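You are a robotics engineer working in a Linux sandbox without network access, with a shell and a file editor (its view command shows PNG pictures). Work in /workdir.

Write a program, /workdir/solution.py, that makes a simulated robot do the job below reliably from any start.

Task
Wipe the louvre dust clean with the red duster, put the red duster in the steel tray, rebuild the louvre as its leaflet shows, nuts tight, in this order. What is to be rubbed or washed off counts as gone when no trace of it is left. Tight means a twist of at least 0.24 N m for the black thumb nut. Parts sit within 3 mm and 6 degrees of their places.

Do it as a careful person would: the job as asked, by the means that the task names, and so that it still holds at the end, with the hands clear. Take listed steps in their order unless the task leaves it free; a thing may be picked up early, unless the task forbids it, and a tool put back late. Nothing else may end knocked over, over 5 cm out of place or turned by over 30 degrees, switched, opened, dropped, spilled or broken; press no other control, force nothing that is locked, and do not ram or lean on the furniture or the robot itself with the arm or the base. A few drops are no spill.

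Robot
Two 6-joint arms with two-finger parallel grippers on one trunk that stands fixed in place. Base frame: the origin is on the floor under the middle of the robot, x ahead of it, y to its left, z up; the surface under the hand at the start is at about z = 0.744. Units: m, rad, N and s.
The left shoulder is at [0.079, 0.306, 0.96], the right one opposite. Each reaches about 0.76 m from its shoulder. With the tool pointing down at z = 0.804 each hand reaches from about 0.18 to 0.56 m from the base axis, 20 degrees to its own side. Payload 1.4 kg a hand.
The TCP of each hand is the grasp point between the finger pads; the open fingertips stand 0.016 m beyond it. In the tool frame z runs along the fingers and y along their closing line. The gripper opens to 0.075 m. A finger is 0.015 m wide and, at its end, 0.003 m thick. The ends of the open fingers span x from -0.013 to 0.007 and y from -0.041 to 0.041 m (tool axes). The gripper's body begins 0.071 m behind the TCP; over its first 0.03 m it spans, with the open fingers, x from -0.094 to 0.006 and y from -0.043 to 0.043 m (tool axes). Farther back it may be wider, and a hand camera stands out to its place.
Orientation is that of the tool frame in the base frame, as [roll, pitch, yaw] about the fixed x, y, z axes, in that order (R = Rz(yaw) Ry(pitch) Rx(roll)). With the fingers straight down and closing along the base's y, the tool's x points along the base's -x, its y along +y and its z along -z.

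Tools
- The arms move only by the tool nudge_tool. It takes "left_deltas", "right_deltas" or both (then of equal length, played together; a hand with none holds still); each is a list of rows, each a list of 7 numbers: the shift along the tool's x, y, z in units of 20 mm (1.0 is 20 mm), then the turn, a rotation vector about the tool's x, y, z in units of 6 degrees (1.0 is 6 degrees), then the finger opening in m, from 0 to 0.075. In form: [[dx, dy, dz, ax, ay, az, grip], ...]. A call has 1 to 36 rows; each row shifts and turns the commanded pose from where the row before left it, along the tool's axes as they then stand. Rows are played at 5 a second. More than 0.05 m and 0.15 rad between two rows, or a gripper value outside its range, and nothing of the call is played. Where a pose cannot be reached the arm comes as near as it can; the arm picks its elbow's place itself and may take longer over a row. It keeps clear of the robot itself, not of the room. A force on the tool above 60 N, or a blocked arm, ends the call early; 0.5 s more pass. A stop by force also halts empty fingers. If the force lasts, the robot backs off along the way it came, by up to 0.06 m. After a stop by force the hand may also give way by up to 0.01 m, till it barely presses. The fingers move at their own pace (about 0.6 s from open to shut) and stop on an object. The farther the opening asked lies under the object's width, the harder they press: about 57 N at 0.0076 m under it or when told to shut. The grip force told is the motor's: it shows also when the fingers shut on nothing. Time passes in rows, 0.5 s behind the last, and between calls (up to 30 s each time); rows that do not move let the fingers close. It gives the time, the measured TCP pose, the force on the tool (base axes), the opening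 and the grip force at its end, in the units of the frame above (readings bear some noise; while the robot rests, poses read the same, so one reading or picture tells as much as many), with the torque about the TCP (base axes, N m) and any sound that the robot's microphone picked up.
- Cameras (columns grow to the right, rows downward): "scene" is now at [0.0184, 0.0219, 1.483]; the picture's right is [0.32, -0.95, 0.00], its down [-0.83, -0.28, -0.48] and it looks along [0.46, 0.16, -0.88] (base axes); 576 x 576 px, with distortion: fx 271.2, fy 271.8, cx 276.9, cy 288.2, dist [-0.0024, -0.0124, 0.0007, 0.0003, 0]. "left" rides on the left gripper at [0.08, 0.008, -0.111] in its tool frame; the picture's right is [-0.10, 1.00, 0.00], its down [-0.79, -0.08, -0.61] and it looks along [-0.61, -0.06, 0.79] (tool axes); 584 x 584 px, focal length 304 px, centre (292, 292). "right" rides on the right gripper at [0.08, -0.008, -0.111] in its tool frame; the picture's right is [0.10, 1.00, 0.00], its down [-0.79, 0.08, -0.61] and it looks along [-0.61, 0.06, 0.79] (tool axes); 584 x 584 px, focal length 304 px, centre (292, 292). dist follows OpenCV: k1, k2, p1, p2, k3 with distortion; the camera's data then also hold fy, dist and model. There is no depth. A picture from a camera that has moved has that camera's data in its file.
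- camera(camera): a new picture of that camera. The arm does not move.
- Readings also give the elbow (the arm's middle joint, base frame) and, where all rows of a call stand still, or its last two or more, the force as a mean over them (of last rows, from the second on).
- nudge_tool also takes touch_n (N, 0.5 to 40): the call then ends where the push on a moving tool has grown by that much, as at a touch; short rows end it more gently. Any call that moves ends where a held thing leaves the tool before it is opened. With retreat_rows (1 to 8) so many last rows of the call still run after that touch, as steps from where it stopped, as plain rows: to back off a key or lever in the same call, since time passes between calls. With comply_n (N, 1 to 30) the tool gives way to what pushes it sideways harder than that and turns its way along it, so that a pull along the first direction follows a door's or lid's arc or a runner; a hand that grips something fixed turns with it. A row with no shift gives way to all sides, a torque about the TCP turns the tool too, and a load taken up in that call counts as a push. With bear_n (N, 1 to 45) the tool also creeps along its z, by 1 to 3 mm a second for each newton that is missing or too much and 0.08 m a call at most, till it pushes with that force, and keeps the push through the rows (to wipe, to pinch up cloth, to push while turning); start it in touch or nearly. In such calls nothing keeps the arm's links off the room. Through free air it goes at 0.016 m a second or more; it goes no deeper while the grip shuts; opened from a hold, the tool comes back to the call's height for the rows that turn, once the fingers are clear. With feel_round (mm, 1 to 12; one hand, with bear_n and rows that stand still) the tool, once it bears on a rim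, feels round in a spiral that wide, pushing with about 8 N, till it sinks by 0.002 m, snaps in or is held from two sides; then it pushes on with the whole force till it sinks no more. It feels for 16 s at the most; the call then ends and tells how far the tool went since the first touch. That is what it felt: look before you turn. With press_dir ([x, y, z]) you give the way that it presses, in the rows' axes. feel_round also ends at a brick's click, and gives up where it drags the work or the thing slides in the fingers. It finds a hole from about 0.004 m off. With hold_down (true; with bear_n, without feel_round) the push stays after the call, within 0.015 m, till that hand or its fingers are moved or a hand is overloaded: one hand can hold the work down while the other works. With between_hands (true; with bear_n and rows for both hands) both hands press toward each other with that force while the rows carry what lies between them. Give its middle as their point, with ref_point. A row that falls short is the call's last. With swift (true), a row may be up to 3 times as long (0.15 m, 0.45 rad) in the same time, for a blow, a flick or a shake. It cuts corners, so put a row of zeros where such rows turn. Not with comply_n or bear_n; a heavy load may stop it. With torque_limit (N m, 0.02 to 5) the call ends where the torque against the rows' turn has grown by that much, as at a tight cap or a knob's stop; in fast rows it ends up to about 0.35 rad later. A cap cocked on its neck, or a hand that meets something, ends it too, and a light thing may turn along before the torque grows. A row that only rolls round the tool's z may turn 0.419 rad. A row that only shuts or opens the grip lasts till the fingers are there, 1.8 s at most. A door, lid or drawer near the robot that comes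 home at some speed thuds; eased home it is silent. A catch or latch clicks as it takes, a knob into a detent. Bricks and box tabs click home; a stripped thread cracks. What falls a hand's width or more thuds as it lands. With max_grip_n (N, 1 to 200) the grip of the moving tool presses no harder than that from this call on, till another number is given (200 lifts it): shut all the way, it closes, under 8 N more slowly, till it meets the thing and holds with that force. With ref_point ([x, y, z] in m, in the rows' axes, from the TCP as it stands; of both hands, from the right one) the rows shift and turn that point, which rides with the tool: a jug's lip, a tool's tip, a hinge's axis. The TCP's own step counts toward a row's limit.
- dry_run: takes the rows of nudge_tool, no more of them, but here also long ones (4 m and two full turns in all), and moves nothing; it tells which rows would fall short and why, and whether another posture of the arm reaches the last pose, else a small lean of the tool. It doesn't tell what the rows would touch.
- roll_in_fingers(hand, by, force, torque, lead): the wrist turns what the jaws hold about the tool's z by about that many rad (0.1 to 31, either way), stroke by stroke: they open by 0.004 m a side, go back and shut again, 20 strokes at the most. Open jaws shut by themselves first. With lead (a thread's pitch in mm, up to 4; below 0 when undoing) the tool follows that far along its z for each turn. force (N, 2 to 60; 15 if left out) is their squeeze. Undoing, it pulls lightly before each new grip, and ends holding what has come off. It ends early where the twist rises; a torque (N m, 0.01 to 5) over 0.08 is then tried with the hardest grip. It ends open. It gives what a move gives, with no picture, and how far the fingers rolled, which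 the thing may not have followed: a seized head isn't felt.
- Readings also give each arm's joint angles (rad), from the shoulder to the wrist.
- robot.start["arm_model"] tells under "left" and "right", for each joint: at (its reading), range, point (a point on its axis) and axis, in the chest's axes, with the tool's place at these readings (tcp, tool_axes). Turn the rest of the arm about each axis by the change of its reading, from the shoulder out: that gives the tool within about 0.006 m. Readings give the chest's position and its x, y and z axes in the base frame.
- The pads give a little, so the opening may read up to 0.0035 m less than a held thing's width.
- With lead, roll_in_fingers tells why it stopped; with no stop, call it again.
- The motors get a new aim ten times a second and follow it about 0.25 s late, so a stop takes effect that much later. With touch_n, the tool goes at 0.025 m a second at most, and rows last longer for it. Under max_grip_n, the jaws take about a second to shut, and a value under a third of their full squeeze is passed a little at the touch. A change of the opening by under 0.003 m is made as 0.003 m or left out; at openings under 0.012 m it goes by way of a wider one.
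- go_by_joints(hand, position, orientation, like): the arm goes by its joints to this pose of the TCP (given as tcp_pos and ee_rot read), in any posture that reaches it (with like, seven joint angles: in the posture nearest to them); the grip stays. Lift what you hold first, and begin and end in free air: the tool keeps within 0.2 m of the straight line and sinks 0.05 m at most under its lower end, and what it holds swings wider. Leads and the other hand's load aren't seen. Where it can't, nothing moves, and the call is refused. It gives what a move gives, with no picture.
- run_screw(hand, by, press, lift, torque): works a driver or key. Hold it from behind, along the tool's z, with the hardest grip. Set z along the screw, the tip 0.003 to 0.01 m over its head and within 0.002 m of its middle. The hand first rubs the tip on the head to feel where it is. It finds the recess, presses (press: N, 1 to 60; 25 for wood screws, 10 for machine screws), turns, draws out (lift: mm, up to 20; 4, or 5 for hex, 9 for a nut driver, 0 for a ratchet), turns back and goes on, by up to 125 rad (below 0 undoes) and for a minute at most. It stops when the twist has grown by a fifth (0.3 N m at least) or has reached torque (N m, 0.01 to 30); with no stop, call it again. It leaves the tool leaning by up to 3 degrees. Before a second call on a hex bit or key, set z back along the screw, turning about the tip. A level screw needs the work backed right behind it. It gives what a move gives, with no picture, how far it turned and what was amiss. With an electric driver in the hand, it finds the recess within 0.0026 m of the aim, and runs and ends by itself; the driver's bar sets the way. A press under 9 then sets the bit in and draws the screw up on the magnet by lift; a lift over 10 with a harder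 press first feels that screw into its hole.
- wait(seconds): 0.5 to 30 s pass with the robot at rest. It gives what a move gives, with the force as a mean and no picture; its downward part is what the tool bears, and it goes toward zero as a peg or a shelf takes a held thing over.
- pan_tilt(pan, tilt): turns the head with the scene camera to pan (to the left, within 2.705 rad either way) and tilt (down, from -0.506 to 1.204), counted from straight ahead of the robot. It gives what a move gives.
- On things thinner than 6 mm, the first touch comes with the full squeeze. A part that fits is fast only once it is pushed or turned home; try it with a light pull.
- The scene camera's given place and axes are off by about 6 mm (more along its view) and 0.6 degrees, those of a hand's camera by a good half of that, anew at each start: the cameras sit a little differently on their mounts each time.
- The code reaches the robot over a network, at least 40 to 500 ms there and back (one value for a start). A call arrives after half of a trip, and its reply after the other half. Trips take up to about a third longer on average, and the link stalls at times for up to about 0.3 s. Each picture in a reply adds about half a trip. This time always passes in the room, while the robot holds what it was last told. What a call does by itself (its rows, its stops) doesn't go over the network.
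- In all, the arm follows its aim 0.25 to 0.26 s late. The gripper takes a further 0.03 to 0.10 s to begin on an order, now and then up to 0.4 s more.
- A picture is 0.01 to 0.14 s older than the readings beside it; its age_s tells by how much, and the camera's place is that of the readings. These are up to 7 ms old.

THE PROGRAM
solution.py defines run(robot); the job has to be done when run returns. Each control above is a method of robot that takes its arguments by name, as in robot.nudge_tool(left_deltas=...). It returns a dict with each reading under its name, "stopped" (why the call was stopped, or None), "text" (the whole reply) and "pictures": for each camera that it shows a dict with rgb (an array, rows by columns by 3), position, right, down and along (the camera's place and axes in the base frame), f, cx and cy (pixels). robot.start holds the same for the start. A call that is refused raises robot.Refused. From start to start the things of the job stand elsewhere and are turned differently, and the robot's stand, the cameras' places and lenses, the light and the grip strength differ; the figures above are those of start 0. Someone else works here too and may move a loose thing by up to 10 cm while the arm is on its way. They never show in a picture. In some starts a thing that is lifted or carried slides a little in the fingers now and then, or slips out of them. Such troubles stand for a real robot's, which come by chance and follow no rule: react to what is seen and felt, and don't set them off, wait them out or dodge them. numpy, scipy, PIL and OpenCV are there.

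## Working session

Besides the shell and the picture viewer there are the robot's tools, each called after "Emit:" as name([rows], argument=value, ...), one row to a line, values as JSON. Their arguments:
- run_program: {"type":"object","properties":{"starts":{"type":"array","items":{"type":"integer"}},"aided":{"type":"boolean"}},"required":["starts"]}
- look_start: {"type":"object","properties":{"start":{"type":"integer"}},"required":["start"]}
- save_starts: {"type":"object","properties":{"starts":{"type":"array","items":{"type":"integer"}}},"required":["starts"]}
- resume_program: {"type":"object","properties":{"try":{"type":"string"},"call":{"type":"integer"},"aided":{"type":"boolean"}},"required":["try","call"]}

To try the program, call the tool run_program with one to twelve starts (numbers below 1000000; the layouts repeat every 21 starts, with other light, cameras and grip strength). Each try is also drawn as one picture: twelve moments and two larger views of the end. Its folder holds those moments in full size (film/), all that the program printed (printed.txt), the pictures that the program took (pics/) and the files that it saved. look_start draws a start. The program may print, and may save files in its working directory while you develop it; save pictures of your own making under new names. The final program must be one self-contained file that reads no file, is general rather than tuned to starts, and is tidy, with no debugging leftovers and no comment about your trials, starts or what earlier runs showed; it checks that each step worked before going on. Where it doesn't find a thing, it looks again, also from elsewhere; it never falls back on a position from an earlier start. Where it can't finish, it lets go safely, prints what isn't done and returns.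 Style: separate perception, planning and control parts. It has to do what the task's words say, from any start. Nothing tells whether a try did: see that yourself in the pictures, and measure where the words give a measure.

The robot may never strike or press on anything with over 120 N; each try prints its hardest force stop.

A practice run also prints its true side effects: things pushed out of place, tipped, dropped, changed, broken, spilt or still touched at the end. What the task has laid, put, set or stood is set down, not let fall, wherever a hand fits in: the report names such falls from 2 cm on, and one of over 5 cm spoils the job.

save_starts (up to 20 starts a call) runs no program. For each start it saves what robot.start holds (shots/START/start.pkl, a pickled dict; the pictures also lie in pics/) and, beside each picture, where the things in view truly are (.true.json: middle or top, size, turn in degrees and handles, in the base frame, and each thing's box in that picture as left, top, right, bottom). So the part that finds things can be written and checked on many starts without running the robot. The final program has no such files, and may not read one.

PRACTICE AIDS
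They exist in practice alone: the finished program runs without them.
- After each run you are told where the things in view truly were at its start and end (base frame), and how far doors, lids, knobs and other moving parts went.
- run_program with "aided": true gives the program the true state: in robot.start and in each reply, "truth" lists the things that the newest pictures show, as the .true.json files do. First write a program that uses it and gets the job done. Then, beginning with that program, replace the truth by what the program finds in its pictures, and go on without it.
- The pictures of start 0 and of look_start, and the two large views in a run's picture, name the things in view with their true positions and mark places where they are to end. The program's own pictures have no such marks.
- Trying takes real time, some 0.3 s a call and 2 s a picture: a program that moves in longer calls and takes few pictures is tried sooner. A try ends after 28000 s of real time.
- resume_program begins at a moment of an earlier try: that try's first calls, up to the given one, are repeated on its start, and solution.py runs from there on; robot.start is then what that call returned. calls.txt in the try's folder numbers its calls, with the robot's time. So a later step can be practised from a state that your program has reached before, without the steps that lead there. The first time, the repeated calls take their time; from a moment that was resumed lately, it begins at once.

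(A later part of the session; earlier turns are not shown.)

```bash
cd /workdir && ls src dev && wc -l src/* && cat src/85_handling*
```

```text
dev:
ba0.pkl
ba0.py
ba1.pkl
ba1.py
base0.py
build.py
compat.py
dv.py
e1.py
e2.py
e3.py
e4.py
e5.py
e6.py
e7.py
e8.py
ed.py
fing.py
fing2.py
job.py
kfit.py
kfit2.py
kin.py
lib.py
log.py
m1.py
m2.py
m3.py
m4.py
mont.py
nuts.pkl
rect.py
snaps.py
sp.py
t1.py
t10.py
t11.py
t12.py
t13.py
t14.py
t15.py
t16.py
t17.py
t18.py
t19.py
t2.py
t20.py
t21.py
t22.py
t23.py
t24.py
t25.py
t26.py
t27.py
t28.py
t29.py
t3.py
t30.py
t31.py
t32.py
t33.py
t34.py
t35.py
t36.py
t37.py
t38.py
t39.py
t4.py
t40.py
t41.py
t42.py
t43.py
t44.py
t45.py
t46.py
t47.py
t48.py
t49.py
t5.py
t50.py
t51.py
t52.py
t6.py
t7.py
t8.py
t9.py
tr.py
why.py
wire.py
x1.py
x2.py
x3.py
x4.py
x5.py

src:
10_geometry.py
20_shapes.py
30_pictures.py
40_calibration.py
50_finding.py
55_strays.py
60_room.py
65_grasps.py
70_arm.py
80_cell.py
85_handling.py
90_job.py
   174 src/10_geometry.py
   220 src/20_shapes.py
   356 src/30_pictures.py
    92 src/40_calibration.py
   284 src/50_finding.py
   119 src/55_strays.py
   133 src/60_room.py
   262 src/65_grasps.py
   193 src/70_arm.py
   251 src/80_cell.py
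   519 src/85_handling.py
   169 src/90_job.py
  2772 total


# ======================================================================================================
# Control: taking parts up and fitting them
# ======================================================================================================


class Seat:
    """How a kind of part goes into its place, and where an end of it may stay (aside, up) if it does not.

    Lengths are in mm, and heights count from where the part ends.
    """

    def __init__(self, part, tones, misfits, clear, entry, rest=0, play=0.8, bias=0, leads_with=0, pitch=0, shown_at=0, slack=(4, 6)):
        self.part, self.tones, self.pitch = part, tones, pitch * DEG
        self.misfits = [np.array([0, aside, up]) * MM for aside, up in misfits]
        self.clear, self.entry, self.rest, self.play, self.bias, self.shown_at = np.array([clear, entry, rest, play, bias, shown_at]) * MM
        self.slack = np.array([9, *slack]) * MM
        self.key = pose([leads_with * MM, 0, -part.size[2]])

    def shift_to_show(self, eye):
        """How far along to hold the part so that a camera at this point in the part's axes sees its end stand out."""
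        return self.shown_at + 0.7 * np.clip(eye[0] + self.part.size[0] / 2, 0, 0.06) * (self.part is VANE)

    def holds(self, goal, place):
        """Whether a part that is seen at this place is down in the seat."""
        ends = ends_of(self.part, inv(goal) @ place)
        misses = ends[ends[:, 0].argsort()] - ends_of(self.part, pose())
        level = misses[:, 2].max() < max(0.0045, self.clear / 4) and place[2, 2] > 0.95
        return bool(level and np.abs(misses[:, 1]).max() < 0.004 and (np.abs(misses.mean(0)) < self.slack).all())


SEATS = {seat.part: seat for seat in (
    Seat(VANE, ["light", "yellow"], [(0, 26)], clear=26, entry=22, play=1.1, bias=1.4, shown_at=15),
    Seat(BAR, ["dark", "bluish"], [(0, 8), (5, 8), (-5, 8)], clear=8, entry=8, play=1.2, shown_at=-14, slack=(1.4, 3.1)),
    Seat(STRIP, ["bluish", "dark"], [(0, 20), (20, 0), (-20, 0)], clear=20, entry=18.5, leads_with=-148.5, pitch=-4),
    Seat(NUT, ["dark"], [], clear=14, entry=14, rest=5.5, bias=0.8))}


class Fitter:
    """Takes rigid parts up, sets them down and works them into their seats."""

    SAG = 0.012
    BEFORE_GRASP = [(-25, 0, 60), (-25, 0, 80), (-10, 0, 60), (0, 0, 60), (0, 0, 80), (0, 0, 100)]
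    AFTER_RELEASE = np.array([(ahead, aside, up) for aside in (100, 70, 40) for up in (60, 90) for ahead in (-15, 10, -45)])

    def __init__(self, workplace):
        self.workplace, self.room = workplace, workplace.room
        self.grasp = self.in_hand = None
        self.misgrasps = self.misfits = 0

    @property
    def holding(self):
        if self.grasp is None or self.grasp.arm.grip > 0:
            return False
        width, height = self.grasp.thing.part.size[1:]
        return 0.45 * width < self.grasp.arm.opening < 1.35 * width + height * abs(self.grasp.hold[2, 1])

    def look_closely(self, plan):
        """The thing that a plan is for, as the hand's camera sees it from just above."""
        self.workplace.use(plan.arm)
        self.workplace.travel(plan.arm, lookout(self.room, plan.arm.calibration, plan.tool, self.BEFORE_GRASP), grip=Hand.OPEN)
        return self.workplace.seen_again(plan.thing, plan.arm)

    def plan(self, things, goals):
        """A grasp for one of the goals; else one for a stopover; else a drag. Also tells whether it is the first."""
        part, arms = things[0].part, self.workplace.arms
        direct = plan = best_grasp(self.room, arms, things, goals)
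        places = stopovers(self.room, arms, part, goals) if np.isinf(plan.cost) else []
        if places:
            plan = best_grasp(self.room, arms, things, places, rough=True)
        if np.isinf(plan.cost) and part is NUT:
            plan = best_drag(self.room, arms, things, lambda nut: best_grasp(self.room, arms, [nut], goals + places).cost < 4)
        if np.isinf(plan.cost):
            for thing in things:
                self.workplace.refute(thing)
            raise Trouble(f"no hand can get at the {part.name}")
        return plan, plan is direct

    def take(self, things, goals):
        """Picks up the handiest of these things in such a way that it can go to one of the goals."""
        viewed = []
        for _ in range(12):
            plan, direct = self.plan(things, goals)
            alike = [arm is plan.arm and norm(untwist(inv(tool) @ plan.tool) * np.repeat([0.03, 1], 3)) < 0.03 for arm, tool in viewed]
            if not any(alike[-1:]):
                viewed.append((plan.arm, plan.tool))
                planned_for, plan.thing = plan.thing.place, self.look_closely(plan)
                things = [plan.thing]
                if not any(alike) or np.abs(ends_of(plan.thing.part, plan.thing.place) - ends_of(plan.thing.part, planned_for)).max() > 0.012:
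                    continue
            if direct:
                return self.pick(plan)
            if isinstance(plan, Drag):
                plan.arm.drag(plan.tool, plan.way)
                plan.thing.place = shifted(plan.thing.place, 0.8 * plan.way)
            else:
                self.pick(plan)
                self.set_down()
            viewed = []
        raise Trouble(f"the {things[0].part.name} does not come to hand")

    def pick(self, grasp):
        arm, thing, tool = grasp.arm, grasp.thing, raised(grasp.tool, -0.002 * min(self.misgrasps, 2))
        above = raised(tool, grasp.grip.depth + 0.01)
        arm.glide(raised(tool, HOVER - 0.01), grasp.grip.opening, step=0.01)
        arm.glide(above, step=0.008)
        arm.settle(above, 0.0015)
        for _ in range(2):
            arm.press(tool)
            if abs(arm.miss(tool)[5]) < 0.002:
                break
        arm.set_fingers(0, grasp.grip.force)
        if thing.part is NUT and abs(arm.opening - NUT.size[2]) < 0.003:
            self.tip_over(grasp)
            raise Trouble("the nut stood on its rim")
        self.grasp, self.room.held, self.misfits = grasp, thing, 0
        self.misgrasps = 0 if self.holding else self.misgrasps + 1
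        self.in_hand = grasp.grip.between_pads(inv(arm.tool) @ thing.place @ grasp.turn, arm.opening)
        if self.holding:
            self.room.bare_stands += [(thing.part, box) for box in thing.stand]
            thing.stand = []
            clear = lifted(self.room, arm.calibration, tool, self.load())
            if norm((place_of(clear) - place_of(tool))[:2]) > 0.001:
                arm.glide(raised(tool, 0.035), step=0.008)
            arm.glide(clear, step=0.008)
        if not self.holding:
            raise Trouble(f"the fingers did not get the {thing.part.name}")

    def tip_over(self, grasp):
        """Pushes a nut that stands on its rim between the fingers over to the freer side."""
        arm, tool = grasp.arm, raised(grasp.tool, 0.016)
        ends = shifted(tool, np.outer([-0.03, 0.03], tool[:3, 1]))
        arm.set_fingers(grasp.grip.opening)
        arm.glide(tool)
        arm.press(ends[self.room.clearance(ends, grasp.grip.opening, [grasp.thing], table=False).argmax()], step=0.008)
        self.room.lose(grasp.thing)

    def load(self):
        """Points of the part in tool axes, as it is held and as it may sag."""
        skin = self.grasp.thing.part.skin()
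        return apply(self.in_hand, np.vstack([skin, skin - self.SAG * UP]))

    def carry(self, height):
        """Brings the part over its goal and looks how it sits in the fingers. Tells whether it is seen there."""
        arm, part, tool = self.grasp.arm, self.grasp.thing.part, self.grasp.goal @ inv(self.in_hand)
        seat = SEATS[part]
        tool = shifted(tool, seat.shift_to_show(place_of(inv(self.in_hand) @ arm.calibration.mount)) * self.grasp.goal[:3, 0])
        self.workplace.travel(arm, within_reach(arm.calibration, raised(tool, max(height + 0.02, 0.055))), self.load())
        for lift in (0, 0.008):
            arm.glide(raised(tool, height + lift), step=0.008)
            picture = self.workplace.picture(arm)
            if not self.holding:
                raise Trouble(f"the {part.name} has slipped out of the fingers")
            place = held_place(picture, part, arm.tool @ self.in_hand, arm.tool @ pose(Grip.PAD), seat.tones)
            if place is not None:
                self.in_hand = inv(arm.tool) @ place
                return True
        return False

    def set_down(self):
        """Lowers the part onto a flat place."""
        self.carry(0.025)
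        self.grasp.arm.glide(raised(self.grasp.goal @ inv(self.in_hand), 0.025))
        self.grasp.arm.press(raised(self.grasp.goal @ inv(self.in_hand), self.grasp.overhang - 0.002))
        self.release()

    def put_back(self):
        """Sets the part down where it was taken from, to be looked for anew."""
        thing = self.grasp.thing
        self.grasp.goal = thing.place @ self.grasp.turn
        self.set_down()
        self.room.lose(thing)

    def put_aside(self):
        """Sets the part down at a stopover that this grasp reaches, or else where it was taken from."""
        arm, thing = self.grasp.arm, self.grasp.thing
        places = [place @ turn for place in stopovers(self.room, self.workplace.arms, thing.part, [self.grasp.goal]) for turn in self.grasp.grip.turns]
        places = np.array([thing.place @ self.grasp.turn] + places)
        costs = hand_costs(self.room, arm.calibration, raised(places @ inv(self.in_hand), self.grasp.overhang + 0.005), arm.opening + 0.008, [thing])
        self.grasp.goal = places[np.argmin(np.r_[10, costs[1:]])]
        self.set_down()

    def rake(self, nut, is_handy, goal):
        """Draws a far nut nearer with a trim strip, and puts the strip down on the way to its goal."""
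        strokes = rake_strokes(self.room, nut, is_handy)
        if not strokes:
            self.workplace.refute(nut)
            raise Trouble("a nut cannot be drawn within reach")
        self.take(self.room.all_of(STRIP), [place for place, _ in strokes])
        _, way = min(strokes, key=lambda stroke: norm(place_of(stroke[0]) - place_of(self.grasp.goal)))
        start, self.grasp.goal = self.grasp.goal, shifted(self.grasp.goal, way)
        self.carry(0.04)
        self.grasp.arm.glide(raised(start @ inv(self.in_hand), 0.03), step=0.012)
        self.grasp.arm.drag(raised(start @ inv(self.in_hand), -0.003), way)
        self.room.things.remove(nut)
        self.grasp.goal = goal
        self.put_aside()

    def insert(self):
        """Works the part into its seat. Tells whether it has gone in far enough to be let go."""
        arm, seat = self.grasp.arm, SEATS[self.grasp.thing.part]
        key, hold = self.grasp.goal @ seat.key, inv(self.in_hand @ seat.key)
        entering, point = key @ pose([seat.bias, 0, 0], rot_about(1, seat.pitch)) @ hold, place_of(inv(hold))
        self.misfits += 1
        if seat.part is BAR:
            return BarLayer(arm, self.grasp.goal, self.in_hand).lay_in()
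        arm.poise(raised(entering, seat.clear + 0.004), point, seat.play)
        if not self.work_in(entering, point, seat):
            return False
        if seat.part is STRIP:
            return self.swing_onto_far_stud(key, hold)
        home = raised(entering, seat.rest - 0.003)
        arm.press(home)
        if arm.miss(home)[5] > 0.006:
            arm.play(arm.led(shifted(home, np.c_[np.tile(circle(0.003, count=6), (2, 1)), np.zeros(12)])))
            arm.press(home)
        return self.holding and arm.miss(entering)[5] < seat.clear - 0.001

    def work_in(self, tool, point, seat):
        """Presses the part past the height at which it enters its seat; where it stays on top, it feels round ever wider."""
        arm = self.grasp.arm
        for reach in (0, 0.004) if seat.part is NUT else (0, 0.004, 0.007):
            if reach:
                arm.comb(raised(tool, arm.miss(tool)[5] + 0.001), point, reach)
            arm.press(shifted(tool, np.r_[bool(reach) * arm.miss(tool)[3:5], seat.entry - 0.01]))
            miss = (apply(arm.tool, [point]) - apply(tool, [point]))[0]
            if miss[2] < seat.entry - 0.0048:
                return norm(miss[:2]) < (0.006 if seat.part is NUT else 0.009) and miss[2] > seat.rest - 0.003
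        return self.is_caught(tool, point)

    def is_caught(self, tool, point):
        """Whether the seat keeps a point of the part from moving sideways. A part that has slid in the fingers is in sooner."""
        arm, places = self.grasp.arm, []
        tool, aside = raised(tool, arm.miss(tool)[5] + 0.001), 0.008 * self.grasp.goal[:3, 1]
        for side in (1, -1, 0):
            arm.press(shifted(tool, side * aside), step=0.004)
            places.append(apply(arm.tool, [point])[0])
        return norm(places[0] - places[1]) < 0.007

    def swing_onto_far_stud(self, key, hold):
        """With the strip on its near stud, lowers its far end while swinging it, until it is seen to lie flat and straight."""
        arm, phases = self.grasp.arm, np.arange(1, 17) / 16
        for angle, pitch in ((1.2, -4), (1.5, -1), (2.0, 2), (2.6, 4)):
            turns = rot_about(2, angle * DEG * np.sin(2 * np.pi * phases)) @ rot_about(1, (pitch + 3 * phases) * DEG)
            arm.play(arm.led(key @ pose(0.0045 * UP, turns) @ hold) + arm.strain(place_of(inv(hold)), 2.5 * key[:3, 0]))
            if pitch > -4:
                arm.play([arm.q])
                fit = Fit(self.workplace.picture(arm), STRIP, self.grasp.goal, spread((0.5, 2.5, 1.2), (1, 1, 2)), key, tones=SEATS[STRIP].tones)
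                if fit.share > 0.45 and fit.place[2, 3] - self.grasp.goal[2, 3] < 0.0065:
                    return abs(fit.motion[2]) < 1.8 * DEG
        return False

    def release(self):
        arm, thing = self.grasp.arm, self.grasp.thing
        arm.let_go(thing.part.size[1] + 0.009)
        thing.place, thing.astray = self.grasp.goal, thing.part is not NUT or self.grasp.goal[2, 3] > TABLE + 0.018
        self.grasp = self.room.held = None
        arm.glide(raised(arm.tool, 0.04), step=0.008)

    def sits_right(self, arm, tool, part, goal, rest=0.0):
        """Tells whether a part is down in its seat. Looks from both sides of a tool pose, and in doubt from farther off."""
        seat, seated, pictures = SEATS[part], raised(goal, rest), []
        self.workplace.use(arm)
        for side in (1, -1):
            view = lookout(self.room, arm.calibration, tool, self.AFTER_RELEASE * [1, side, 1], steeply=True)
            self.workplace.travel(arm, view, grip=Hand.OPEN)
            pictures.append(self.workplace.picture(arm))
        self.room.things = [thing for thing in self.room.things if not (thing.part is part and SEARCHES[part].overlap(goal, thing.place))]
        screens = [thing.box() for thing in self.room.things if thing.fitted]
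        seen = seated_place(pictures, part, seated, seat.misfits, seat.tones, screens)
        if seen is None or (part is not VANE and not seat.holds(seated, seen)):
            farther = self.workplace.look_about(arm, part, goal)
            opinions = self.workplace.hunt(pictures + farther, part, goal), seen, seated_place(farther, part, seated, seat.misfits, seat.tones, screens)
            seen = next((place for place in opinions if place is not None), None)
        if seen is None:
            return False
        fitted = seat.holds(seated, seen)
        self.room.things.append(Thing(part, goal if fitted else seen, fitted, not fitted))
        return fitted


class BarLayer:
    """Lays the tie bar in. One lower corner leads: it has room in the near pocket, and is slid to that pocket's walls.

    A stance tells how far the corner is from the end wall, the side wall and the floor (mm), how the bar is rolled
    and pitched about it (degrees), and how hard it pushes toward the end wall, the side wall and the floor (N).
    """

    STANCES = np.array([(4.5, 4, 13, 12, 3, 0, 0, 0),
                        (4.5, 4, 6, 12, 3, 0, 0, 3),
                        (4.5, 0, 5, 12, 3, 0, 4, 5),
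                        (0, 0, 4, 12, 3, 5, 2, 6),
                        (0, 0, 0, 0, 3, 2, 2, 5),
                        (0, 0, 0, 0, 0.5, 4, 0, 4),
                        (-2, 0, 0, 0, 0.5, 5, 0, 2)])

    def __init__(self, arm, goal, in_hand):
        self.arm, self.side = arm, np.sign(place_of(inv(goal) @ arm.calibration.root)[1])
        corner = pose(BAR.size * [-0.5, 0.5 * self.side, -1])
        self.pocket, self.corner = goal @ corner, in_hand @ corner

    def tools(self, stances):
        turns = rot_about(1, -stances[..., 4] * DEG) @ rot_about(0, -self.side * stances[..., 3] * DEG)
        return self.pocket @ pose(stances[..., :3] * [1, -self.side, 1] * MM, turns) @ inv(self.corner)

    def move(self, start, end):
        stances = np.linspace(start, end, 5)[1:]
        forces = stances[:, 5:] * [-1, self.side, -1] @ self.pocket[:3, :3].T
        self.arm.play(self.arm.led(self.tools(stances)) + self.arm.strain(place_of(self.corner), forces))

    def lay_in(self):
        """Tells whether the near end went in. If so, the loosened fingers swing the bar so that its far end finds its pocket."""
        arm = self.arm
        arm.poise(self.tools(self.STANCES[0]), place_of(self.corner), SEATS[BAR].play)
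        for start, end in zip(self.STANCES, self.STANCES[1:]):
            self.move(start, end)
        along, aside, up = place_of(inv(self.pocket) @ arm.tool @ self.corner) * [1, -self.side, 1] / MM
        if up > 6:
            return False
        arm.let_go(BAR.size[1] + 0.003)
        swings = [(along - 0.5 * i, aside + swing, up - 1, 0, 0.5, 0, 0, 0) for i, swing in enumerate((0, 9, 0, -5, -10, 0))]
        for start, end in zip(swings, swings[1:]):
            self.move(start, end)
        return True


class NutDriver:
    """Turns a nut down its stud stroke by stroke. The light grip slips before it could harm the thread."""

    RUNNING_GRIP, TIGHTENING_GRIP = 20, 50
    SEATED, TIGHT = 0.14, 0.45
    ROW_TURN = 0.25

    def __init__(self, workplace, nut):
        self.turning = min((Turning(workplace.room, arm, nut) for arm in workplace.arms),
                           key=lambda turning: turning.cost + 0.4 * turning.arm.parked)
        if np.isinf(self.turning.cost):
            raise Trouble("no hand can turn the nut")
        self.arm, self.yaw = self.turning.arm, (self.turning.first + self.turning.last) / 2
        workplace.use(self.arm)
        workplace.travel(self.arm, raised(self.turning.tools(self.yaw), HOVER), grip=Hand.OPEN)
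        workplace.picture(self.arm)
        self.arm.glide(raised(self.turning.tools(self.yaw), 0.025), Turning.OPENING, step=0.008)
        self.arm.settle(raised(self.turning.tools(self.yaw), 0.025), 0.002)
        self.arm.press(self.turning.tools(self.yaw))

    def sweep(self, start, end):
        return np.linspace(start, end, int(abs(end - start) / self.ROW_TURN) + 2)[1:]

    def stroke(self, start, end, force):
        """Opens, goes round to the start, shuts and turns to the end. Tells whether the nut held back."""
        back, forth = np.r_[self.yaw, self.sweep(self.yaw, start)], np.r_[start, self.sweep(start, end)]
        joints = self.arm.led(self.turning.tools(np.r_[back, forth]))
        joints[0] = self.arm.aimed_joints
        grips = np.r_[np.full(len(back), Turning.OPENING), np.zeros(len(forth))]
        slipped = not self.arm.play(joints, grips, may_stop=True, swift=True, max_grip_n=force)
        self.yaw = min(forth, key=lambda yaw: norm(self.arm.miss(self.turning.tools(yaw))[:3]))
        return slipped or self.arm.moment[2] > self.SEATED

    def tighten(self):
        """Turns on in small steps with a firm grip. Tells whether the nut stood the twist that makes it tight."""
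        start = min(self.turning.first, (self.turning.first + self.turning.last) / 2 + 0.35)
        self.stroke(start, start, self.TIGHTENING_GRIP)
        for _ in range(7):
            yaws = np.linspace(self.yaw, self.yaw - 0.11, 4)[1:]
            self.arm.play(self.arm.led(self.turning.tools(yaws)), may_stop=True)
            self.yaw = yaws[-1]
            if self.arm.moment[2] > self.TIGHT:
                return True
        return False

    def run_down(self):
        first, last = self.turning.first, self.turning.last
        strokes = range(int(9 * 2 * np.pi / (first - last)))
        tight = any(self.stroke(first, last, self.RUNNING_GRIP) and self.tighten() for _ in strokes) or self.tighten()
        self.arm.let_go(Turning.OPENING, may_stop=True)
        self.arm.glide(raised(self.arm.tool, 0.04), Turning.OPENING, step=0.008)
        return tight


# ======================================================================================================
# Control: working with the duster
# ======================================================================================================


class Wiper:
    """Pinches the duster up, wipes with it and lays it down."""

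    ALOFT = 0.14
    LANES = np.array([(128, -132), (128, 132), (138, 132), (138, -132), (146, -132), (146, 132), (133, 132), (133, -132)]) * MM

    def __init__(self, workplace):
        self.workplace, self.room, self.arm = workplace, workplace.room, None

    def aloft(self, tool):
        return within_reach(self.arm.calibration, raised(tool, self.ALOFT - tool[2, 3]))

    def load(self):
        hanging = place_of(self.arm.tool) + np.array([(0.04, 0, -0.1), (-0.04, 0, -0.1), (0, 0.04, -0.1), (0, -0.04, -0.1)])
        return apply(inv(self.arm.tool), hanging)

    def has_duster(self):
        """Whether the duster hangs from the fingers; if not, where it lies is no longer known."""
        if self.arm is not None and self.arm.opening < 0.002:
            picture = self.workplace.picture(self.arm)
            red = picture.share_of("red", apply(self.arm.tool, np.stack(grid((0.012, 0.018), span(0.006, 0.003), [0.016]), -1)))
            if not red or red < 0.3:
                self.room.things.remove(self.room.held)
                self.arm = self.room.held = None
        return self.arm is not None

    def pinches(self, cloth):
        return {arm: Pinch(self.room, arm, cloth) for arm in self.workplace.arms}

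    def is_handy(self, cloth):
        return min(pinch.cost for pinch in self.pinches(cloth).values()) < 1.3

    def drawn_near(self):
        """Finds the duster, and draws it nearer if a hand could at best pinch its hem."""
        for drags_left in (2, 1, 0):
            self.workplace.find({DUSTER: 1})
            cloths = self.room.all_of(DUSTER)
            if not cloths:
                raise Trouble("the duster is not to be found")
            drag = drags_left and not self.is_handy(cloths[0]) and best_drag(self.room, self.workplace.arms, cloths, self.is_handy)
            if not drag or np.isinf(drag.cost):
                return cloths[0]
            self.come_over(drag.arm, drag.tool, drag.thing)
            drag.arm.drag(drag.tool, drag.way)
            self.room.things.remove(drag.thing)

    def come_over(self, arm, tool, cloth):
        self.workplace.use(arm)
        self.workplace.travel(arm, within_reach(arm.calibration, raised(tool, 0.09)), grip=Hand.OPEN)
        red = self.workplace.picture(arm).share_of("red", cloth.points[norm(cloth.points - place_of(tool)) < 0.06])
        if red is not None and red < 0.65:
            self.room.things.remove(cloth)
            raise Trouble("the duster is not where it was seen")

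    def take(self, pinch):
        arm, cloth = pinch.arm, pinch.cloth
        if np.isinf(pinch.cost):
            self.room.things.remove(cloth)
            raise Trouble("no hand can get at the duster")
        self.come_over(arm, pinch.tool, cloth)
        arm.glide(raised(pinch.tool, 0.05), Pinch.OPENING, step=0.01)
        arm.press(pinch.tool)
        arm.set_fingers(0)
        self.arm, self.room.held = arm, cloth
        arm.glide(raised(pinch.tool, HOVER), step=0.012)
        arm.glide(self.aloft(pinch.tool), step=0.02)
        if not self.has_duster():
            raise Trouble("the fingers did not get the duster")

    def fetch_for(self, points):
        """Gets the duster into a hand that reaches these points, by way of the other hand if need be."""
        costs = {arm: leaning(self.room, arm, points)[1] for arm in self.workplace.arms}
        if np.isinf(min(costs.values())):
            raise Trouble("no hand reaches there with the duster")
        for _ in range(3):
            if not self.has_duster():
                pinches = self.pinches(self.drawn_near())
                self.take(pinches[min(pinches, key=lambda arm: pinches[arm].cost + min(costs[arm], 12))])
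            if np.isfinite(costs[self.arm]):
                return
            self.lay(self.meeting_place())
        raise Trouble("the duster cannot be handed over")

    def meeting_place(self):
        """Where this hand can lay the duster down and the other can pinch it up."""
        other = self.workplace.other(self.arm)
        spots = free_spots(self.room, [arm.calibration for arm in self.workplace.arms], 0.05, most=8)
        loose = [thing.box() for thing in self.room.things if thing.part is not DUSTER]
        spots += [spot for spot in np.array([(0, v, TABLE) for v in (-0.06, -0.03, 0, 0.03)]) if self.room.distance(spot[None, None], loose)[0] > 0.045]
        costs = [leaning(self.room, self.arm, [spot + 0.02 * UP])[1] + Pinch(self.room, other, Cloth(spot[None], np.ones(1))).cost for spot in spots]
        if not np.isfinite(costs).any():
            raise Trouble("there is no place to hand the duster over")
        return spots[np.argmin(costs)]

    def lay(self, spot):
        """Lowers the duster onto a spot, lets go and looks where it lies."""
        arm, tips = self.arm, spot + 0.02 * UP
        tool = on_fingertips(tips, leaning(self.room, arm, [tips])[0])
        self.workplace.travel(arm, self.aloft(tool), self.load())
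        arm.glide(raised(tool, HOVER), step=0.015)
        arm.press(tool, step=0.01)
        arm.set_fingers(0.035)
        self.room.things.remove(self.room.held)
        arm.glide(raised(tool, HOVER), Hand.OPEN, step=0.01)
        arm.glide(self.aloft(tool), step=0.02)
        self.arm = self.room.held = None
        self.workplace.overview([DUSTER, TRAY])

    def stroke_ends(self):
        return np.c_[self.LANES, np.full(len(self.LANES), 0.008)]

    def wipe(self, depth):
        """Lands the duster on the far rail so that it trails inward, and strokes to and fro along the band."""
        arm = self.arm
        axes = leaning(self.room, arm, self.stroke_ends())[0]
        self.workplace.travel(arm, self.aloft(on_fingertips(np.array([0.06, -0.06, 0]), axes)), self.load())
        arm.press(on_fingertips(np.r_[self.LANES[0], 0.012], axes), step=0.015)
        path = np.vstack([np.linspace(a, b, int(norm(b - a) / 0.02) + 2)[1:] for a, b in zip(self.LANES, self.LANES[1:])])
        arm.play(arm.led(on_fingertips(np.c_[path, np.full(len(path), -depth)], axes)))
        arm.glide(self.aloft(arm.tool), step=0.02)

    def dust_left(self):
        """Looks at the band from several places, past the duster. Tells whether any dust shows."""
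        clean, dusty = np.zeros(len(BAND)), np.zeros(len(BAND))
        for v in (-0.07, 0.07, -0.13, 0.13, 0.0):
            if ((clean > 0) & (clean >= dusty)).mean() > 0.997:
                break
            joints, _ = viewpoint(self.room, self.arm.calibration, self.arm.q, [(0.15, v, 0)], nearest=0.2, gap=0.01, load=self.load())
            if joints is not None:
                self.arm.play(self.workplace.way_to(self.arm, joints, self.load()))
                seen, dust = dust_in(self.workplace.picture(self.arm))
                clean, dusty = clean + (seen & ~dust), dusty + dust
        return (dusty > clean).sum() > 5
```

```bash
cd /workdir && cat src/80_cell.py src/90_job.py
```

```text
# ======================================================================================================
# Control: looking, and moving through the room
# ======================================================================================================


SURVEY = [np.stack(grid(u + span(0.1, 0.025), v + span(0.125, 0.025), [TABLE]), -1)
          for u, v in ((0, 0.47), (0, 0.3), (0.24, 0.47), (0.26, 0.22), (0.26, 0), (0.26, -0.25), (0, -0.3), (0.03, -0.47))]


class Workplace:
    """The two arms, the cameras and what is known of the room. One arm works while the other is parked."""

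    def __init__(self, robot):
        self.robot = robot
        self.arms = [Arm(robot, "left", 1), Arm(robot, "right", -1)]
        self.scene_whites, self.refuted = [], []
        self.base = inv(self.frame_in_base())
        self.room = Room(self.base)
        for arm in self.arms:
            mount = camera_mount(Picture(robot.start["pictures"][arm.name]), arm.reading, arm.opening)
            arm.calibration = Calibration(arm.kinematics, self.base, mount)
        self.room.table, self.room.leaflet = find_furniture(self.scene_picture(robot.start))

    def clear_view(self):
        """Parks both arms, turns the head to the frame and takes stock of the furniture."""
        frame = place_of(inv(self.base))
        self.robot.pan_tilt(pan=float(np.arctan2(frame[1], frame[0] + 0.05) / 2), tilt=1.0)
        for arm in self.arms[::-1]:
            self.park(arm)
        table, self.room.leaflet = find_furniture(self.scene_picture())
        if table[3] > self.room.table[3] + 0.05:
            self.arms[0].parked = False
        self.room.table = np.r_[table[0], max(table[1], self.room.table[1]), table[2], max(table[3], self.room.table[3])]
        if not self.arms[0].parked:
            self.clear_view()

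    def frame_in_base(self):
        place = find_frame(Picture(self.robot.start["pictures"]["scene"]))
        for pan in (0.0, 0.6, -0.6):
            if place is None:
                self.robot.pan_tilt(pan=pan, tilt=1.0)
                place = find_frame(Picture(self.robot.camera(camera="scene")["pictures"]["scene"]))
        if place is None:
            raise Trouble("the louvre's frame is not to be seen")
        return place

    def screens(self):
        """Blocks that may hide the frame's edges."""
        blocks = [thing.box(0.001) for thing in self.room.things if thing.fitted]
        return blocks + [Box(raised(block.middle, 0.011), (0.009, 0.009, 0.022)) for block in STUD_BLOCKS]

    def register(self, picture, doubt, whites):
        """Sets a picture's camera pose by the frame's edges and its colours by the frame's white."""
        fit = Fit(picture, FRAME, pose(), doubt, picture.camera, self.screens())
        found = fit.matched > 40 and fit.share > 0.55
        if found:
            picture.camera = inv(fit.place) @ picture.camera
            white = white_in(picture, self.screens())
            whites += [] if white is None else [white]
        picture.balance(np.median(whites, 0) if whites else np.ones(3))
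        return fit if found else None

    def scene_picture(self, reply=None):
        picture = Picture((reply or self.robot.camera(camera="scene"))["pictures"]["scene"])
        picture.camera = self.base @ picture.told
        picture.cover(self.arms[0].silhouette() + self.arms[1].silhouette() + [self.room.platform.corners()], 6)
        self.register(picture, spread(0.5, 5), self.scene_whites)
        return picture

    def picture(self, arm):
        """A picture from a hand's camera. Each one that shows the frame also improves the arm's calibration."""
        picture = Picture(self.robot.camera(camera=arm.name)["pictures"][arm.name])
        arm.q = arm.kinematics.inverse(picture.told @ inv(arm.told_mount))
        picture.camera = arm.calibration.camera(arm.q)
        blocks = [apply(arm.tool, corners) for corners in Hand.blocks_in_view(arm.opening)]
        picture.cover(blocks, 3)
        picture.cover(self.other(arm).silhouette() + [self.room.platform.grown(0.01).corners()], 10)
        fit = self.register(picture, 2.25 * arm.calibration.doubt(arm.q), arm.whites)
        if fit:
            arm.calibration.learn(arm.q, picture.camera, fit.information)
        return picture

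    def way_to(self, arm, joints, load=None, grip=None):
        """Rows that take an arm to these joint angles round all that stands in the room."""
        opening = max(arm.opening, grip or 0)
        path, gap = route(self.room, arm.calibration, arm.aimed_joints, joints, opening, load)
        return arm.paced(path, 1.0 if load is None else 0.7)

    def travel(self, arm, tool, load=None, grip=None):
        arm.play(self.way_to(arm, arm.calibration.joints(tool), load, grip), grip)
        arm.anchor()
        arm.trim[:] = 0

    def park(self, arm):
        if not arm.parked:
            self.room.idle_arm = self.other(arm).blocks()
            arm.play(self.way_to(arm, parking_place(self.room, arm.calibration)))
            arm.parked = True
        self.room.idle_arm = arm.blocks()

    def other(self, arm):
        return self.arms[arm is self.arms[0]]

    def use(self, arm):
        """Clears the way for an arm, and calibrates it before its first work."""
        self.park(self.other(arm))
        if not arm.calibration.views:
            self.calibrate(arm)

    def look(self, arm, points, **wishes):
        joints, _ = viewpoint(self.room, arm.calibration, arm.q, points, **wishes)
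        if joints is None:
            raise Trouble(f"the {arm.name} hand finds no place to look from")
        arm.play(self.way_to(arm, joints, grip=Hand.OPEN), Hand.OPEN)
        return self.picture(arm)

    def calibrate(self, arm):
        outward = -place_of(arm.calibration.root)
        heading, side = np.arctan2(outward[1], outward[0]), arm.kinematics.side
        whole = [(-0.1, -0.13, 0), (-0.1, 0.13, 0), (0.15, 0.13, 0), (0.15, -0.13, 0)]
        self.look(arm, whole, nearest=0.3, gap=0.06)
        for u, v, turn, nearest in ((0.06, 0.1, 55, 0.2), (-0.04, 0.1, -15, 0.17), (0.05, -0.06, -55, 0.2), (0.1, 0, 10, 0.24)):
            self.look(arm, (u, side * v, 0), yaw=heading + side * turn * DEG, nearest=nearest, gap=0.04)
        if len(arm.calibration.views) < 3:
            raise Trouble(f"the {arm.name} camera does not find the frame")

    def take_stock(self, picture, parts, area=None):
        """Puts what a picture shows of these kinds of things in place of what was known of them there."""
        room, fresh = self.room, []
        area = room.area_round(np.zeros(3), 1) if area is None else area
        for part in parts:
            view = picture if part is DUSTER else picture.without(room.all_but(part))
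            known = [thing for thing in room.all_of(part) if not thing.astray]
            found = things_in(view, part, area)
            for old in known:
                points = apply(old.place, part.skin())
                in_sight = view.shows(points) & (points[:, :2] > area[::2]).all(1) & (points[:, :2] < area[1::2]).all(1)
                if in_sight.mean() > 0.85 or any(new.is_same_as(old) for new in found):
                    room.things.remove(old)
            room.things += found
            fresh += found
        return fresh

    def all_round(self, thing, picture):
        """All things of this kind that a picture shows round the place of this one."""
        if not thing.astray:
            return self.take_stock(picture, [thing.part], self.room.area_round(place_of(thing.place), 0.11 + thing.part.size[0] / 2))
        fit = Fit(picture, thing.part, thing.place, spread((0.3, 0.5, 1), (3, 3, 1)), tones=SEATS[thing.part].tones + ["off table"])
        if fit.share < 0.45:
            return []
        thing.place = fit.place
        self.room.things.append(thing)
        return [thing]

    def seen_again(self, thing, arm=None):
        """The thing as it is now: from where an arm stands above it, or else from farther off."""
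        self.room.things.remove(thing)
        found = arm and self.all_round(thing, self.picture(arm))
        if not found:
            arm = arm or self.nearest_arm(place_of(thing.place))
            self.use(arm)
            found = self.all_round(thing, self.look(arm, thing.box().corners(), nearest=0.2))
        if not found:
            self.refute(thing)
            raise Trouble(f"the {thing.part.name} is not where it was seen")
        return min(found, key=lambda other: norm(place_of(inv(thing.place) @ other.place) / thing.part.size))

    def refute(self, thing):
        """Notes that a thing is not where it was seen. It may be close by."""
        self.refuted.append(place_of(thing.place))
        self.room.lose(thing)

    def times_refuted(self, place):
        return sum(norm(place_of(place) - other) < 0.015 for other in self.refuted)

    def overview(self, parts):
        for arm in self.arms:
            self.park(arm)
        picture = self.scene_picture()
        for thing in self.take_stock(picture, parts):
            if self.times_refuted(thing.place):
                self.room.things.remove(thing)
        return picture

    def nearest_arm(self, point):
        return min(self.arms, key=lambda arm: norm(place_of(arm.calibration.root) - point))

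    def find(self, wanted):
        """Looks until as many loose things of each kind are known as wanted: from above, then with the hands."""
        def lacking():
            return [part for part, count in wanted.items() if len(self.room.all_of(part)) < count]

        if lacking():
            picture = self.overview(lacking())
            for points in sorted(SURVEY, key=lambda points: picture.shows(points, FRAME_BLOCKS).mean()):
                if lacking():
                    arm = self.nearest_arm(points.mean(0))
                    self.use(arm)
                    self.take_stock(self.look(arm, points, nearest=0.22, gap=0.05), lacking())

    def nuts_in_opening(self, arm):
        """The nuts that lie inside the frame. If none shows, it looks again from the sides."""
        opening, inside = np.stack(grid((-0.07, 0.07), (-0.13, 0.13), [TABLE]), -1), []
        self.use(arm)
        for points in (opening, opening * [1, 0.4, 1] + [0, 0.08, 0], opening * [1, 0.4, 1] - [0, 0.08, 0]):
            if not inside:
                self.take_stock(self.look(arm, points, nearest=0.18), [NUT], np.array([-0.1, 0.1, -0.16, 0.16]))
                inside = [nut for nut in self.room.all_of(NUT) if (np.abs(place_of(nut.place)[:2]) < (0.085, 0.135)).all()]
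        return inside

    def look_about(self, arm, part, near):
        """Pictures from three sides of a place where a part may lie."""
        ground, pictures = flat_pose(*place_of(near)[:2], -0.002, yaw_of(near)), []
        for side in (0, 1, -1):
            if part is NUT:
                points, yaw = NUT.box(near, 0.02).corners(), heading_to(arm.calibration, place_of(near)) + side
            else:
                points, yaw = apply(ground, np.stack(grid(span(0.56, 0.28) * part.size[0], side * 0.06 + span(0.05, 0.05), [0]), -1)), None
            pictures.append(self.look(arm, points, nearest=0.2, yaw=yaw))
        return pictures

    def hunt(self, pictures, part, near):
        """The place of one more part that these pictures show, however it lies; or None."""
        known = [thing.place for thing in self.room.things if thing.part is part]
        for place in Hunt(pictures, part, place_of(near), self.room.low_blocks()).places():
            if self.times_refuted(place) < 2 and not any(coincide(part, place, other) for other in known):
                return place
        return None

    def hunt_for(self, part, near):
        if part is VANE:
            return
        arm = min(self.arms, key=lambda arm: norm(place_of(arm.calibration.root) - place_of(near)) + 0.1 * arm.parked)
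        self.use(arm)
        place = self.hunt(self.look_about(arm, part, near), part, near)
        if place is not None:
            self.room.things.append(Thing(part, place, astray=not (part is NUT and place[2, 3] < TABLE + 0.018)))

    def one_more(self, part):
        """The loose parts of a kind. Looks for those that were lost, then for those laid out, then everywhere."""
        room = self.room
        for thing in [thing for thing in room.lost if thing.part is part]:
            room.lost.remove(thing)
            self.hunt_for(part, raised(thing.place, -max(thing.place[2, 3], 0)))
        self.find({part: 1})
        for u, v in [(0, 0), (0.13, 0), *(points.mean(0)[:2] for points in SURVEY)]:
            if not room.all_of(part):
                self.hunt_for(part, flat_pose(u, v, 0, np.pi / 2 * (u > 0.2 or v == 0)))
        return room.all_of(part)


# ======================================================================================================
# The job
# ======================================================================================================


class Job:
    """The task's steps in their order. Each one checks its result, and raises Trouble to be tried again."""

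    TRIES = 7
    STOCK = {DUSTER: 1, TRAY: 1, STRIP: 2, VANE: 9, BAR: 1, NUT: 4}
    STRIP_GOALS = [flat_pose(u, 0, STRIP.size[2], np.pi / 2) for u in STUDS[::2, 0]]
    NUT_GOALS = [pose([*stud, STRIP.size[2] + NUT.size[2]]) for stud in STUDS]

    def __init__(self, robot):
        self.robot, self.workplace, self.at_seat, self.attempt, self.rakings_left = robot, None, None, 0, 6
        self.steps = [("finding the louvre and its parts", "look_round"), ("wiping the dust off", "wipe"),
                      ("putting the duster in the tray", "stow_duster"), ("clearing the frame's opening", "clear_opening")]
        self.steps += [(f"fitting vane {i + 1}", "fit", VANE, pose([0, v, 0])) for i, v in enumerate(SLOTS)]
        self.steps += [("fitting the tie bar", "fit", BAR, flat_pose(0, 0, 0.008, np.pi / 2))]
        self.steps += [("bringing the nuts within reach", "gather_nuts")]
        self.steps += [(f"fitting trim strip {i + 1}", "fit", STRIP, goal) for i, goal in enumerate(self.STRIP_GOALS)]
        self.steps += [(f"fitting and tightening nut {i + 1}", "screw_on", NUT, goal) for i, goal in enumerate(self.NUT_GOALS)]

    def look_round(self):
        if self.workplace is None:
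            self.workplace = Workplace(self.robot)
            self.room, self.fitter, self.wiper = self.workplace.room, Fitter(self.workplace), Wiper(self.workplace)
        self.workplace.clear_view()
        self.workplace.find(self.STOCK)

    def wipe(self):
        for depth in (0.003, 0.006, 0.009):
            self.wiper.fetch_for(self.wiper.stroke_ends())
            self.wiper.wipe(depth)
            if not self.wiper.dust_left():
                return
        raise Trouble("some dust is still to be seen")

    def stow_duster(self):
        self.workplace.find({TRAY: 1})
        if not self.room.all_of(TRAY):
            raise Trouble("the tray is not to be found")
        tray = self.room.all_of(TRAY)[0]
        floor = place_of(tray.place) - (TRAY.size[2] - 0.004) * UP
        if all(np.isinf(leaning(self.room, arm, [floor + 0.02 * UP])[1]) for arm in self.workplace.arms):
            self.workplace.refute(tray)
            raise Trouble("no hand reaches the tray")
        self.wiper.fetch_for([floor + 0.02 * UP])
        self.wiper.lay(floor)
        if not self.room.all_of(TRAY):
            self.room.things.append(tray)
        if not any(cloth.lies_in(self.room.all_of(TRAY)[0], 0.85 - 0.025 * self.attempt) for cloth in self.room.all_of(DUSTER)):
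            raise Trouble("the duster does not lie inside the tray")

    def clear_opening(self):
        """Nuts that lie inside the frame would be shut in by the vanes, so they are set aside first."""
        arm = self.workplace.nearest_arm(np.zeros(3))
        for _ in range(5):
            inside = self.workplace.nuts_in_opening(arm)
            if not inside:
                return
            spots = free_spots(self.room, [arm.calibration], 0.05) or free_spots(self.room, [arm.calibration], 0.03)
            self.fitter.take(inside, [pose(spot + NUT.size[2] * UP) for spot in spots])
            self.fitter.set_down()
        raise Trouble("a nut still lies inside the frame")

    def gather_nuts(self):
        """A nut that the fingers cannot get behind is raked nearer while there is still a loose strip to do it with."""
        arms = self.workplace.arms
        if self.fitter.holding:
            self.fitter.put_aside()
        while self.rakings_left:
            self.workplace.find({NUT: len(STUDS), STRIP: 1})
            far = [nut for nut in self.room.all_of(NUT) if is_out_of_reach(self.room, arms, nut)]
            if not far or not self.room.all_of(STRIP):
                return
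            self.rakings_left -= 1
            nut = self.workplace.seen_again(min(far, key=lambda nut: norm(place_of(nut.place))))
            self.fitter.rake(nut, lambda nut: best_grasp(self.room, arms, [nut], [nut.place]).cost < 2, self.STRIP_GOALS[0])

    def fetch(self, part, goal):
        things = self.workplace.one_more(part)
        if not things:
            raise Trouble(f"no {part.name} is to be found")
        things = sorted((thing for thing in things if thing.astray), key=lambda thing: -thing.place[2, 3])[:1] or things
        if part is VANE:
            things = sorted(things, key=lambda thing: -thing.place[1, 3])[:1]
        self.fitter.take(things, [goal])

    def fit(self, part, goal):
        """After a try that got as far as the seat, looks there first, so that no seat gets a second part."""
        fitter, seat = self.fitter, SEATS[part]
        if fitter.holding and fitter.misfits > 1 and part is not VANE:
            fitter.put_aside()
        elif not fitter.holding and self.at_seat and fitter.sits_right(*self.at_seat, part, goal, seat.rest):
            return
        if not fitter.holding:
            self.fetch(part, goal)
        if not fitter.carry(seat.clear + 0.012) and part in (BAR, STRIP) and self.attempt % 3 == 0:
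            fitter.put_back()
            raise Trouble(f"the {part.name} does not sit in the fingers as it should")
        self.at_seat = fitter.grasp.arm, fitter.grasp.goal @ fitter.grasp.hold
        if not fitter.insert():
            raise Trouble(f"the {part.name} does not go into its seat")
        fitter.release()
        if not fitter.sits_right(*self.at_seat, part, goal, seat.rest):
            raise Trouble(f"the {part.name} is not seen down in its seat")

    def screw_on(self, part, goal):
        self.fit(part, goal)
        nut = min(self.room.all_of(part, fitted=True), key=lambda nut: norm(place_of(nut.place) - place_of(goal)))
        driver = NutDriver(self.workplace, nut)
        self.at_seat = driver.arm, driver.arm.tool
        tight = driver.run_down()
        if not (self.fitter.sits_right(*self.at_seat, part, goal) and tight):
            raise Trouble("the nut has not come down tight")

    def recover(self):
        """Backs the hands off the work, and forgets a part that a hand has lost."""
        if self.fitter.grasp and not self.fitter.holding:
            self.fitter.grasp.arm.set_fingers(self.fitter.grasp.arm.opening + 0.012)
            self.room.held.place = self.fitter.grasp.arm.tool @ self.fitter.in_hand
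            self.room.lose(self.room.held)
            self.fitter.grasp = self.room.held = None
        for arm in self.workplace.arms:
            if arm.tool[2, 3] < 0.06:
                arm.press(within_reach(arm.calibration, raised(arm.tool, 0.07 - arm.tool[2, 3])), step=0.008)

    def do(self, action, *arguments):
        """Tries a step a few times. Gives what was wrong in the end, or None."""
        problem = self.at_seat = None
        for self.attempt in range(self.TRIES):
            try:
                if self.attempt and self.workplace:
                    self.recover()
                return getattr(self, action)(*arguments)
            except Trouble as trouble:
                problem = str(trouble)
        return problem

    def finish(self):
        """Puts down what a hand may still hold, and takes the hands clear."""
        self.recover()
        if self.fitter.holding:
            self.fitter.put_aside()
        if self.wiper.has_duster():
            self.wiper.lay(place_of(self.room.held.place) - DUSTER.size[2] * UP)
        for arm in self.workplace.arms:
            self.workplace.park(arm)

    def run(self):
        """After a step that cannot be done, only the steps of its own kind are still tried."""
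        failed = []
        while self.steps and all(step[1:3] == self.steps[0][1:3] for step in failed):
            problem = self.do(*self.steps[0][1:])
            step = self.steps.pop(0)
            if problem:
                failed.append(step)
                print(f"Not done: {step[0]}, as {problem}.")
            if self.workplace and (failed or not self.steps):
                self.do("finish")
        if self.steps:
            print("Not begun: " + ", ".join(step[0] for step in self.steps) + ".")


def run(robot):
    Job(robot).run()
```

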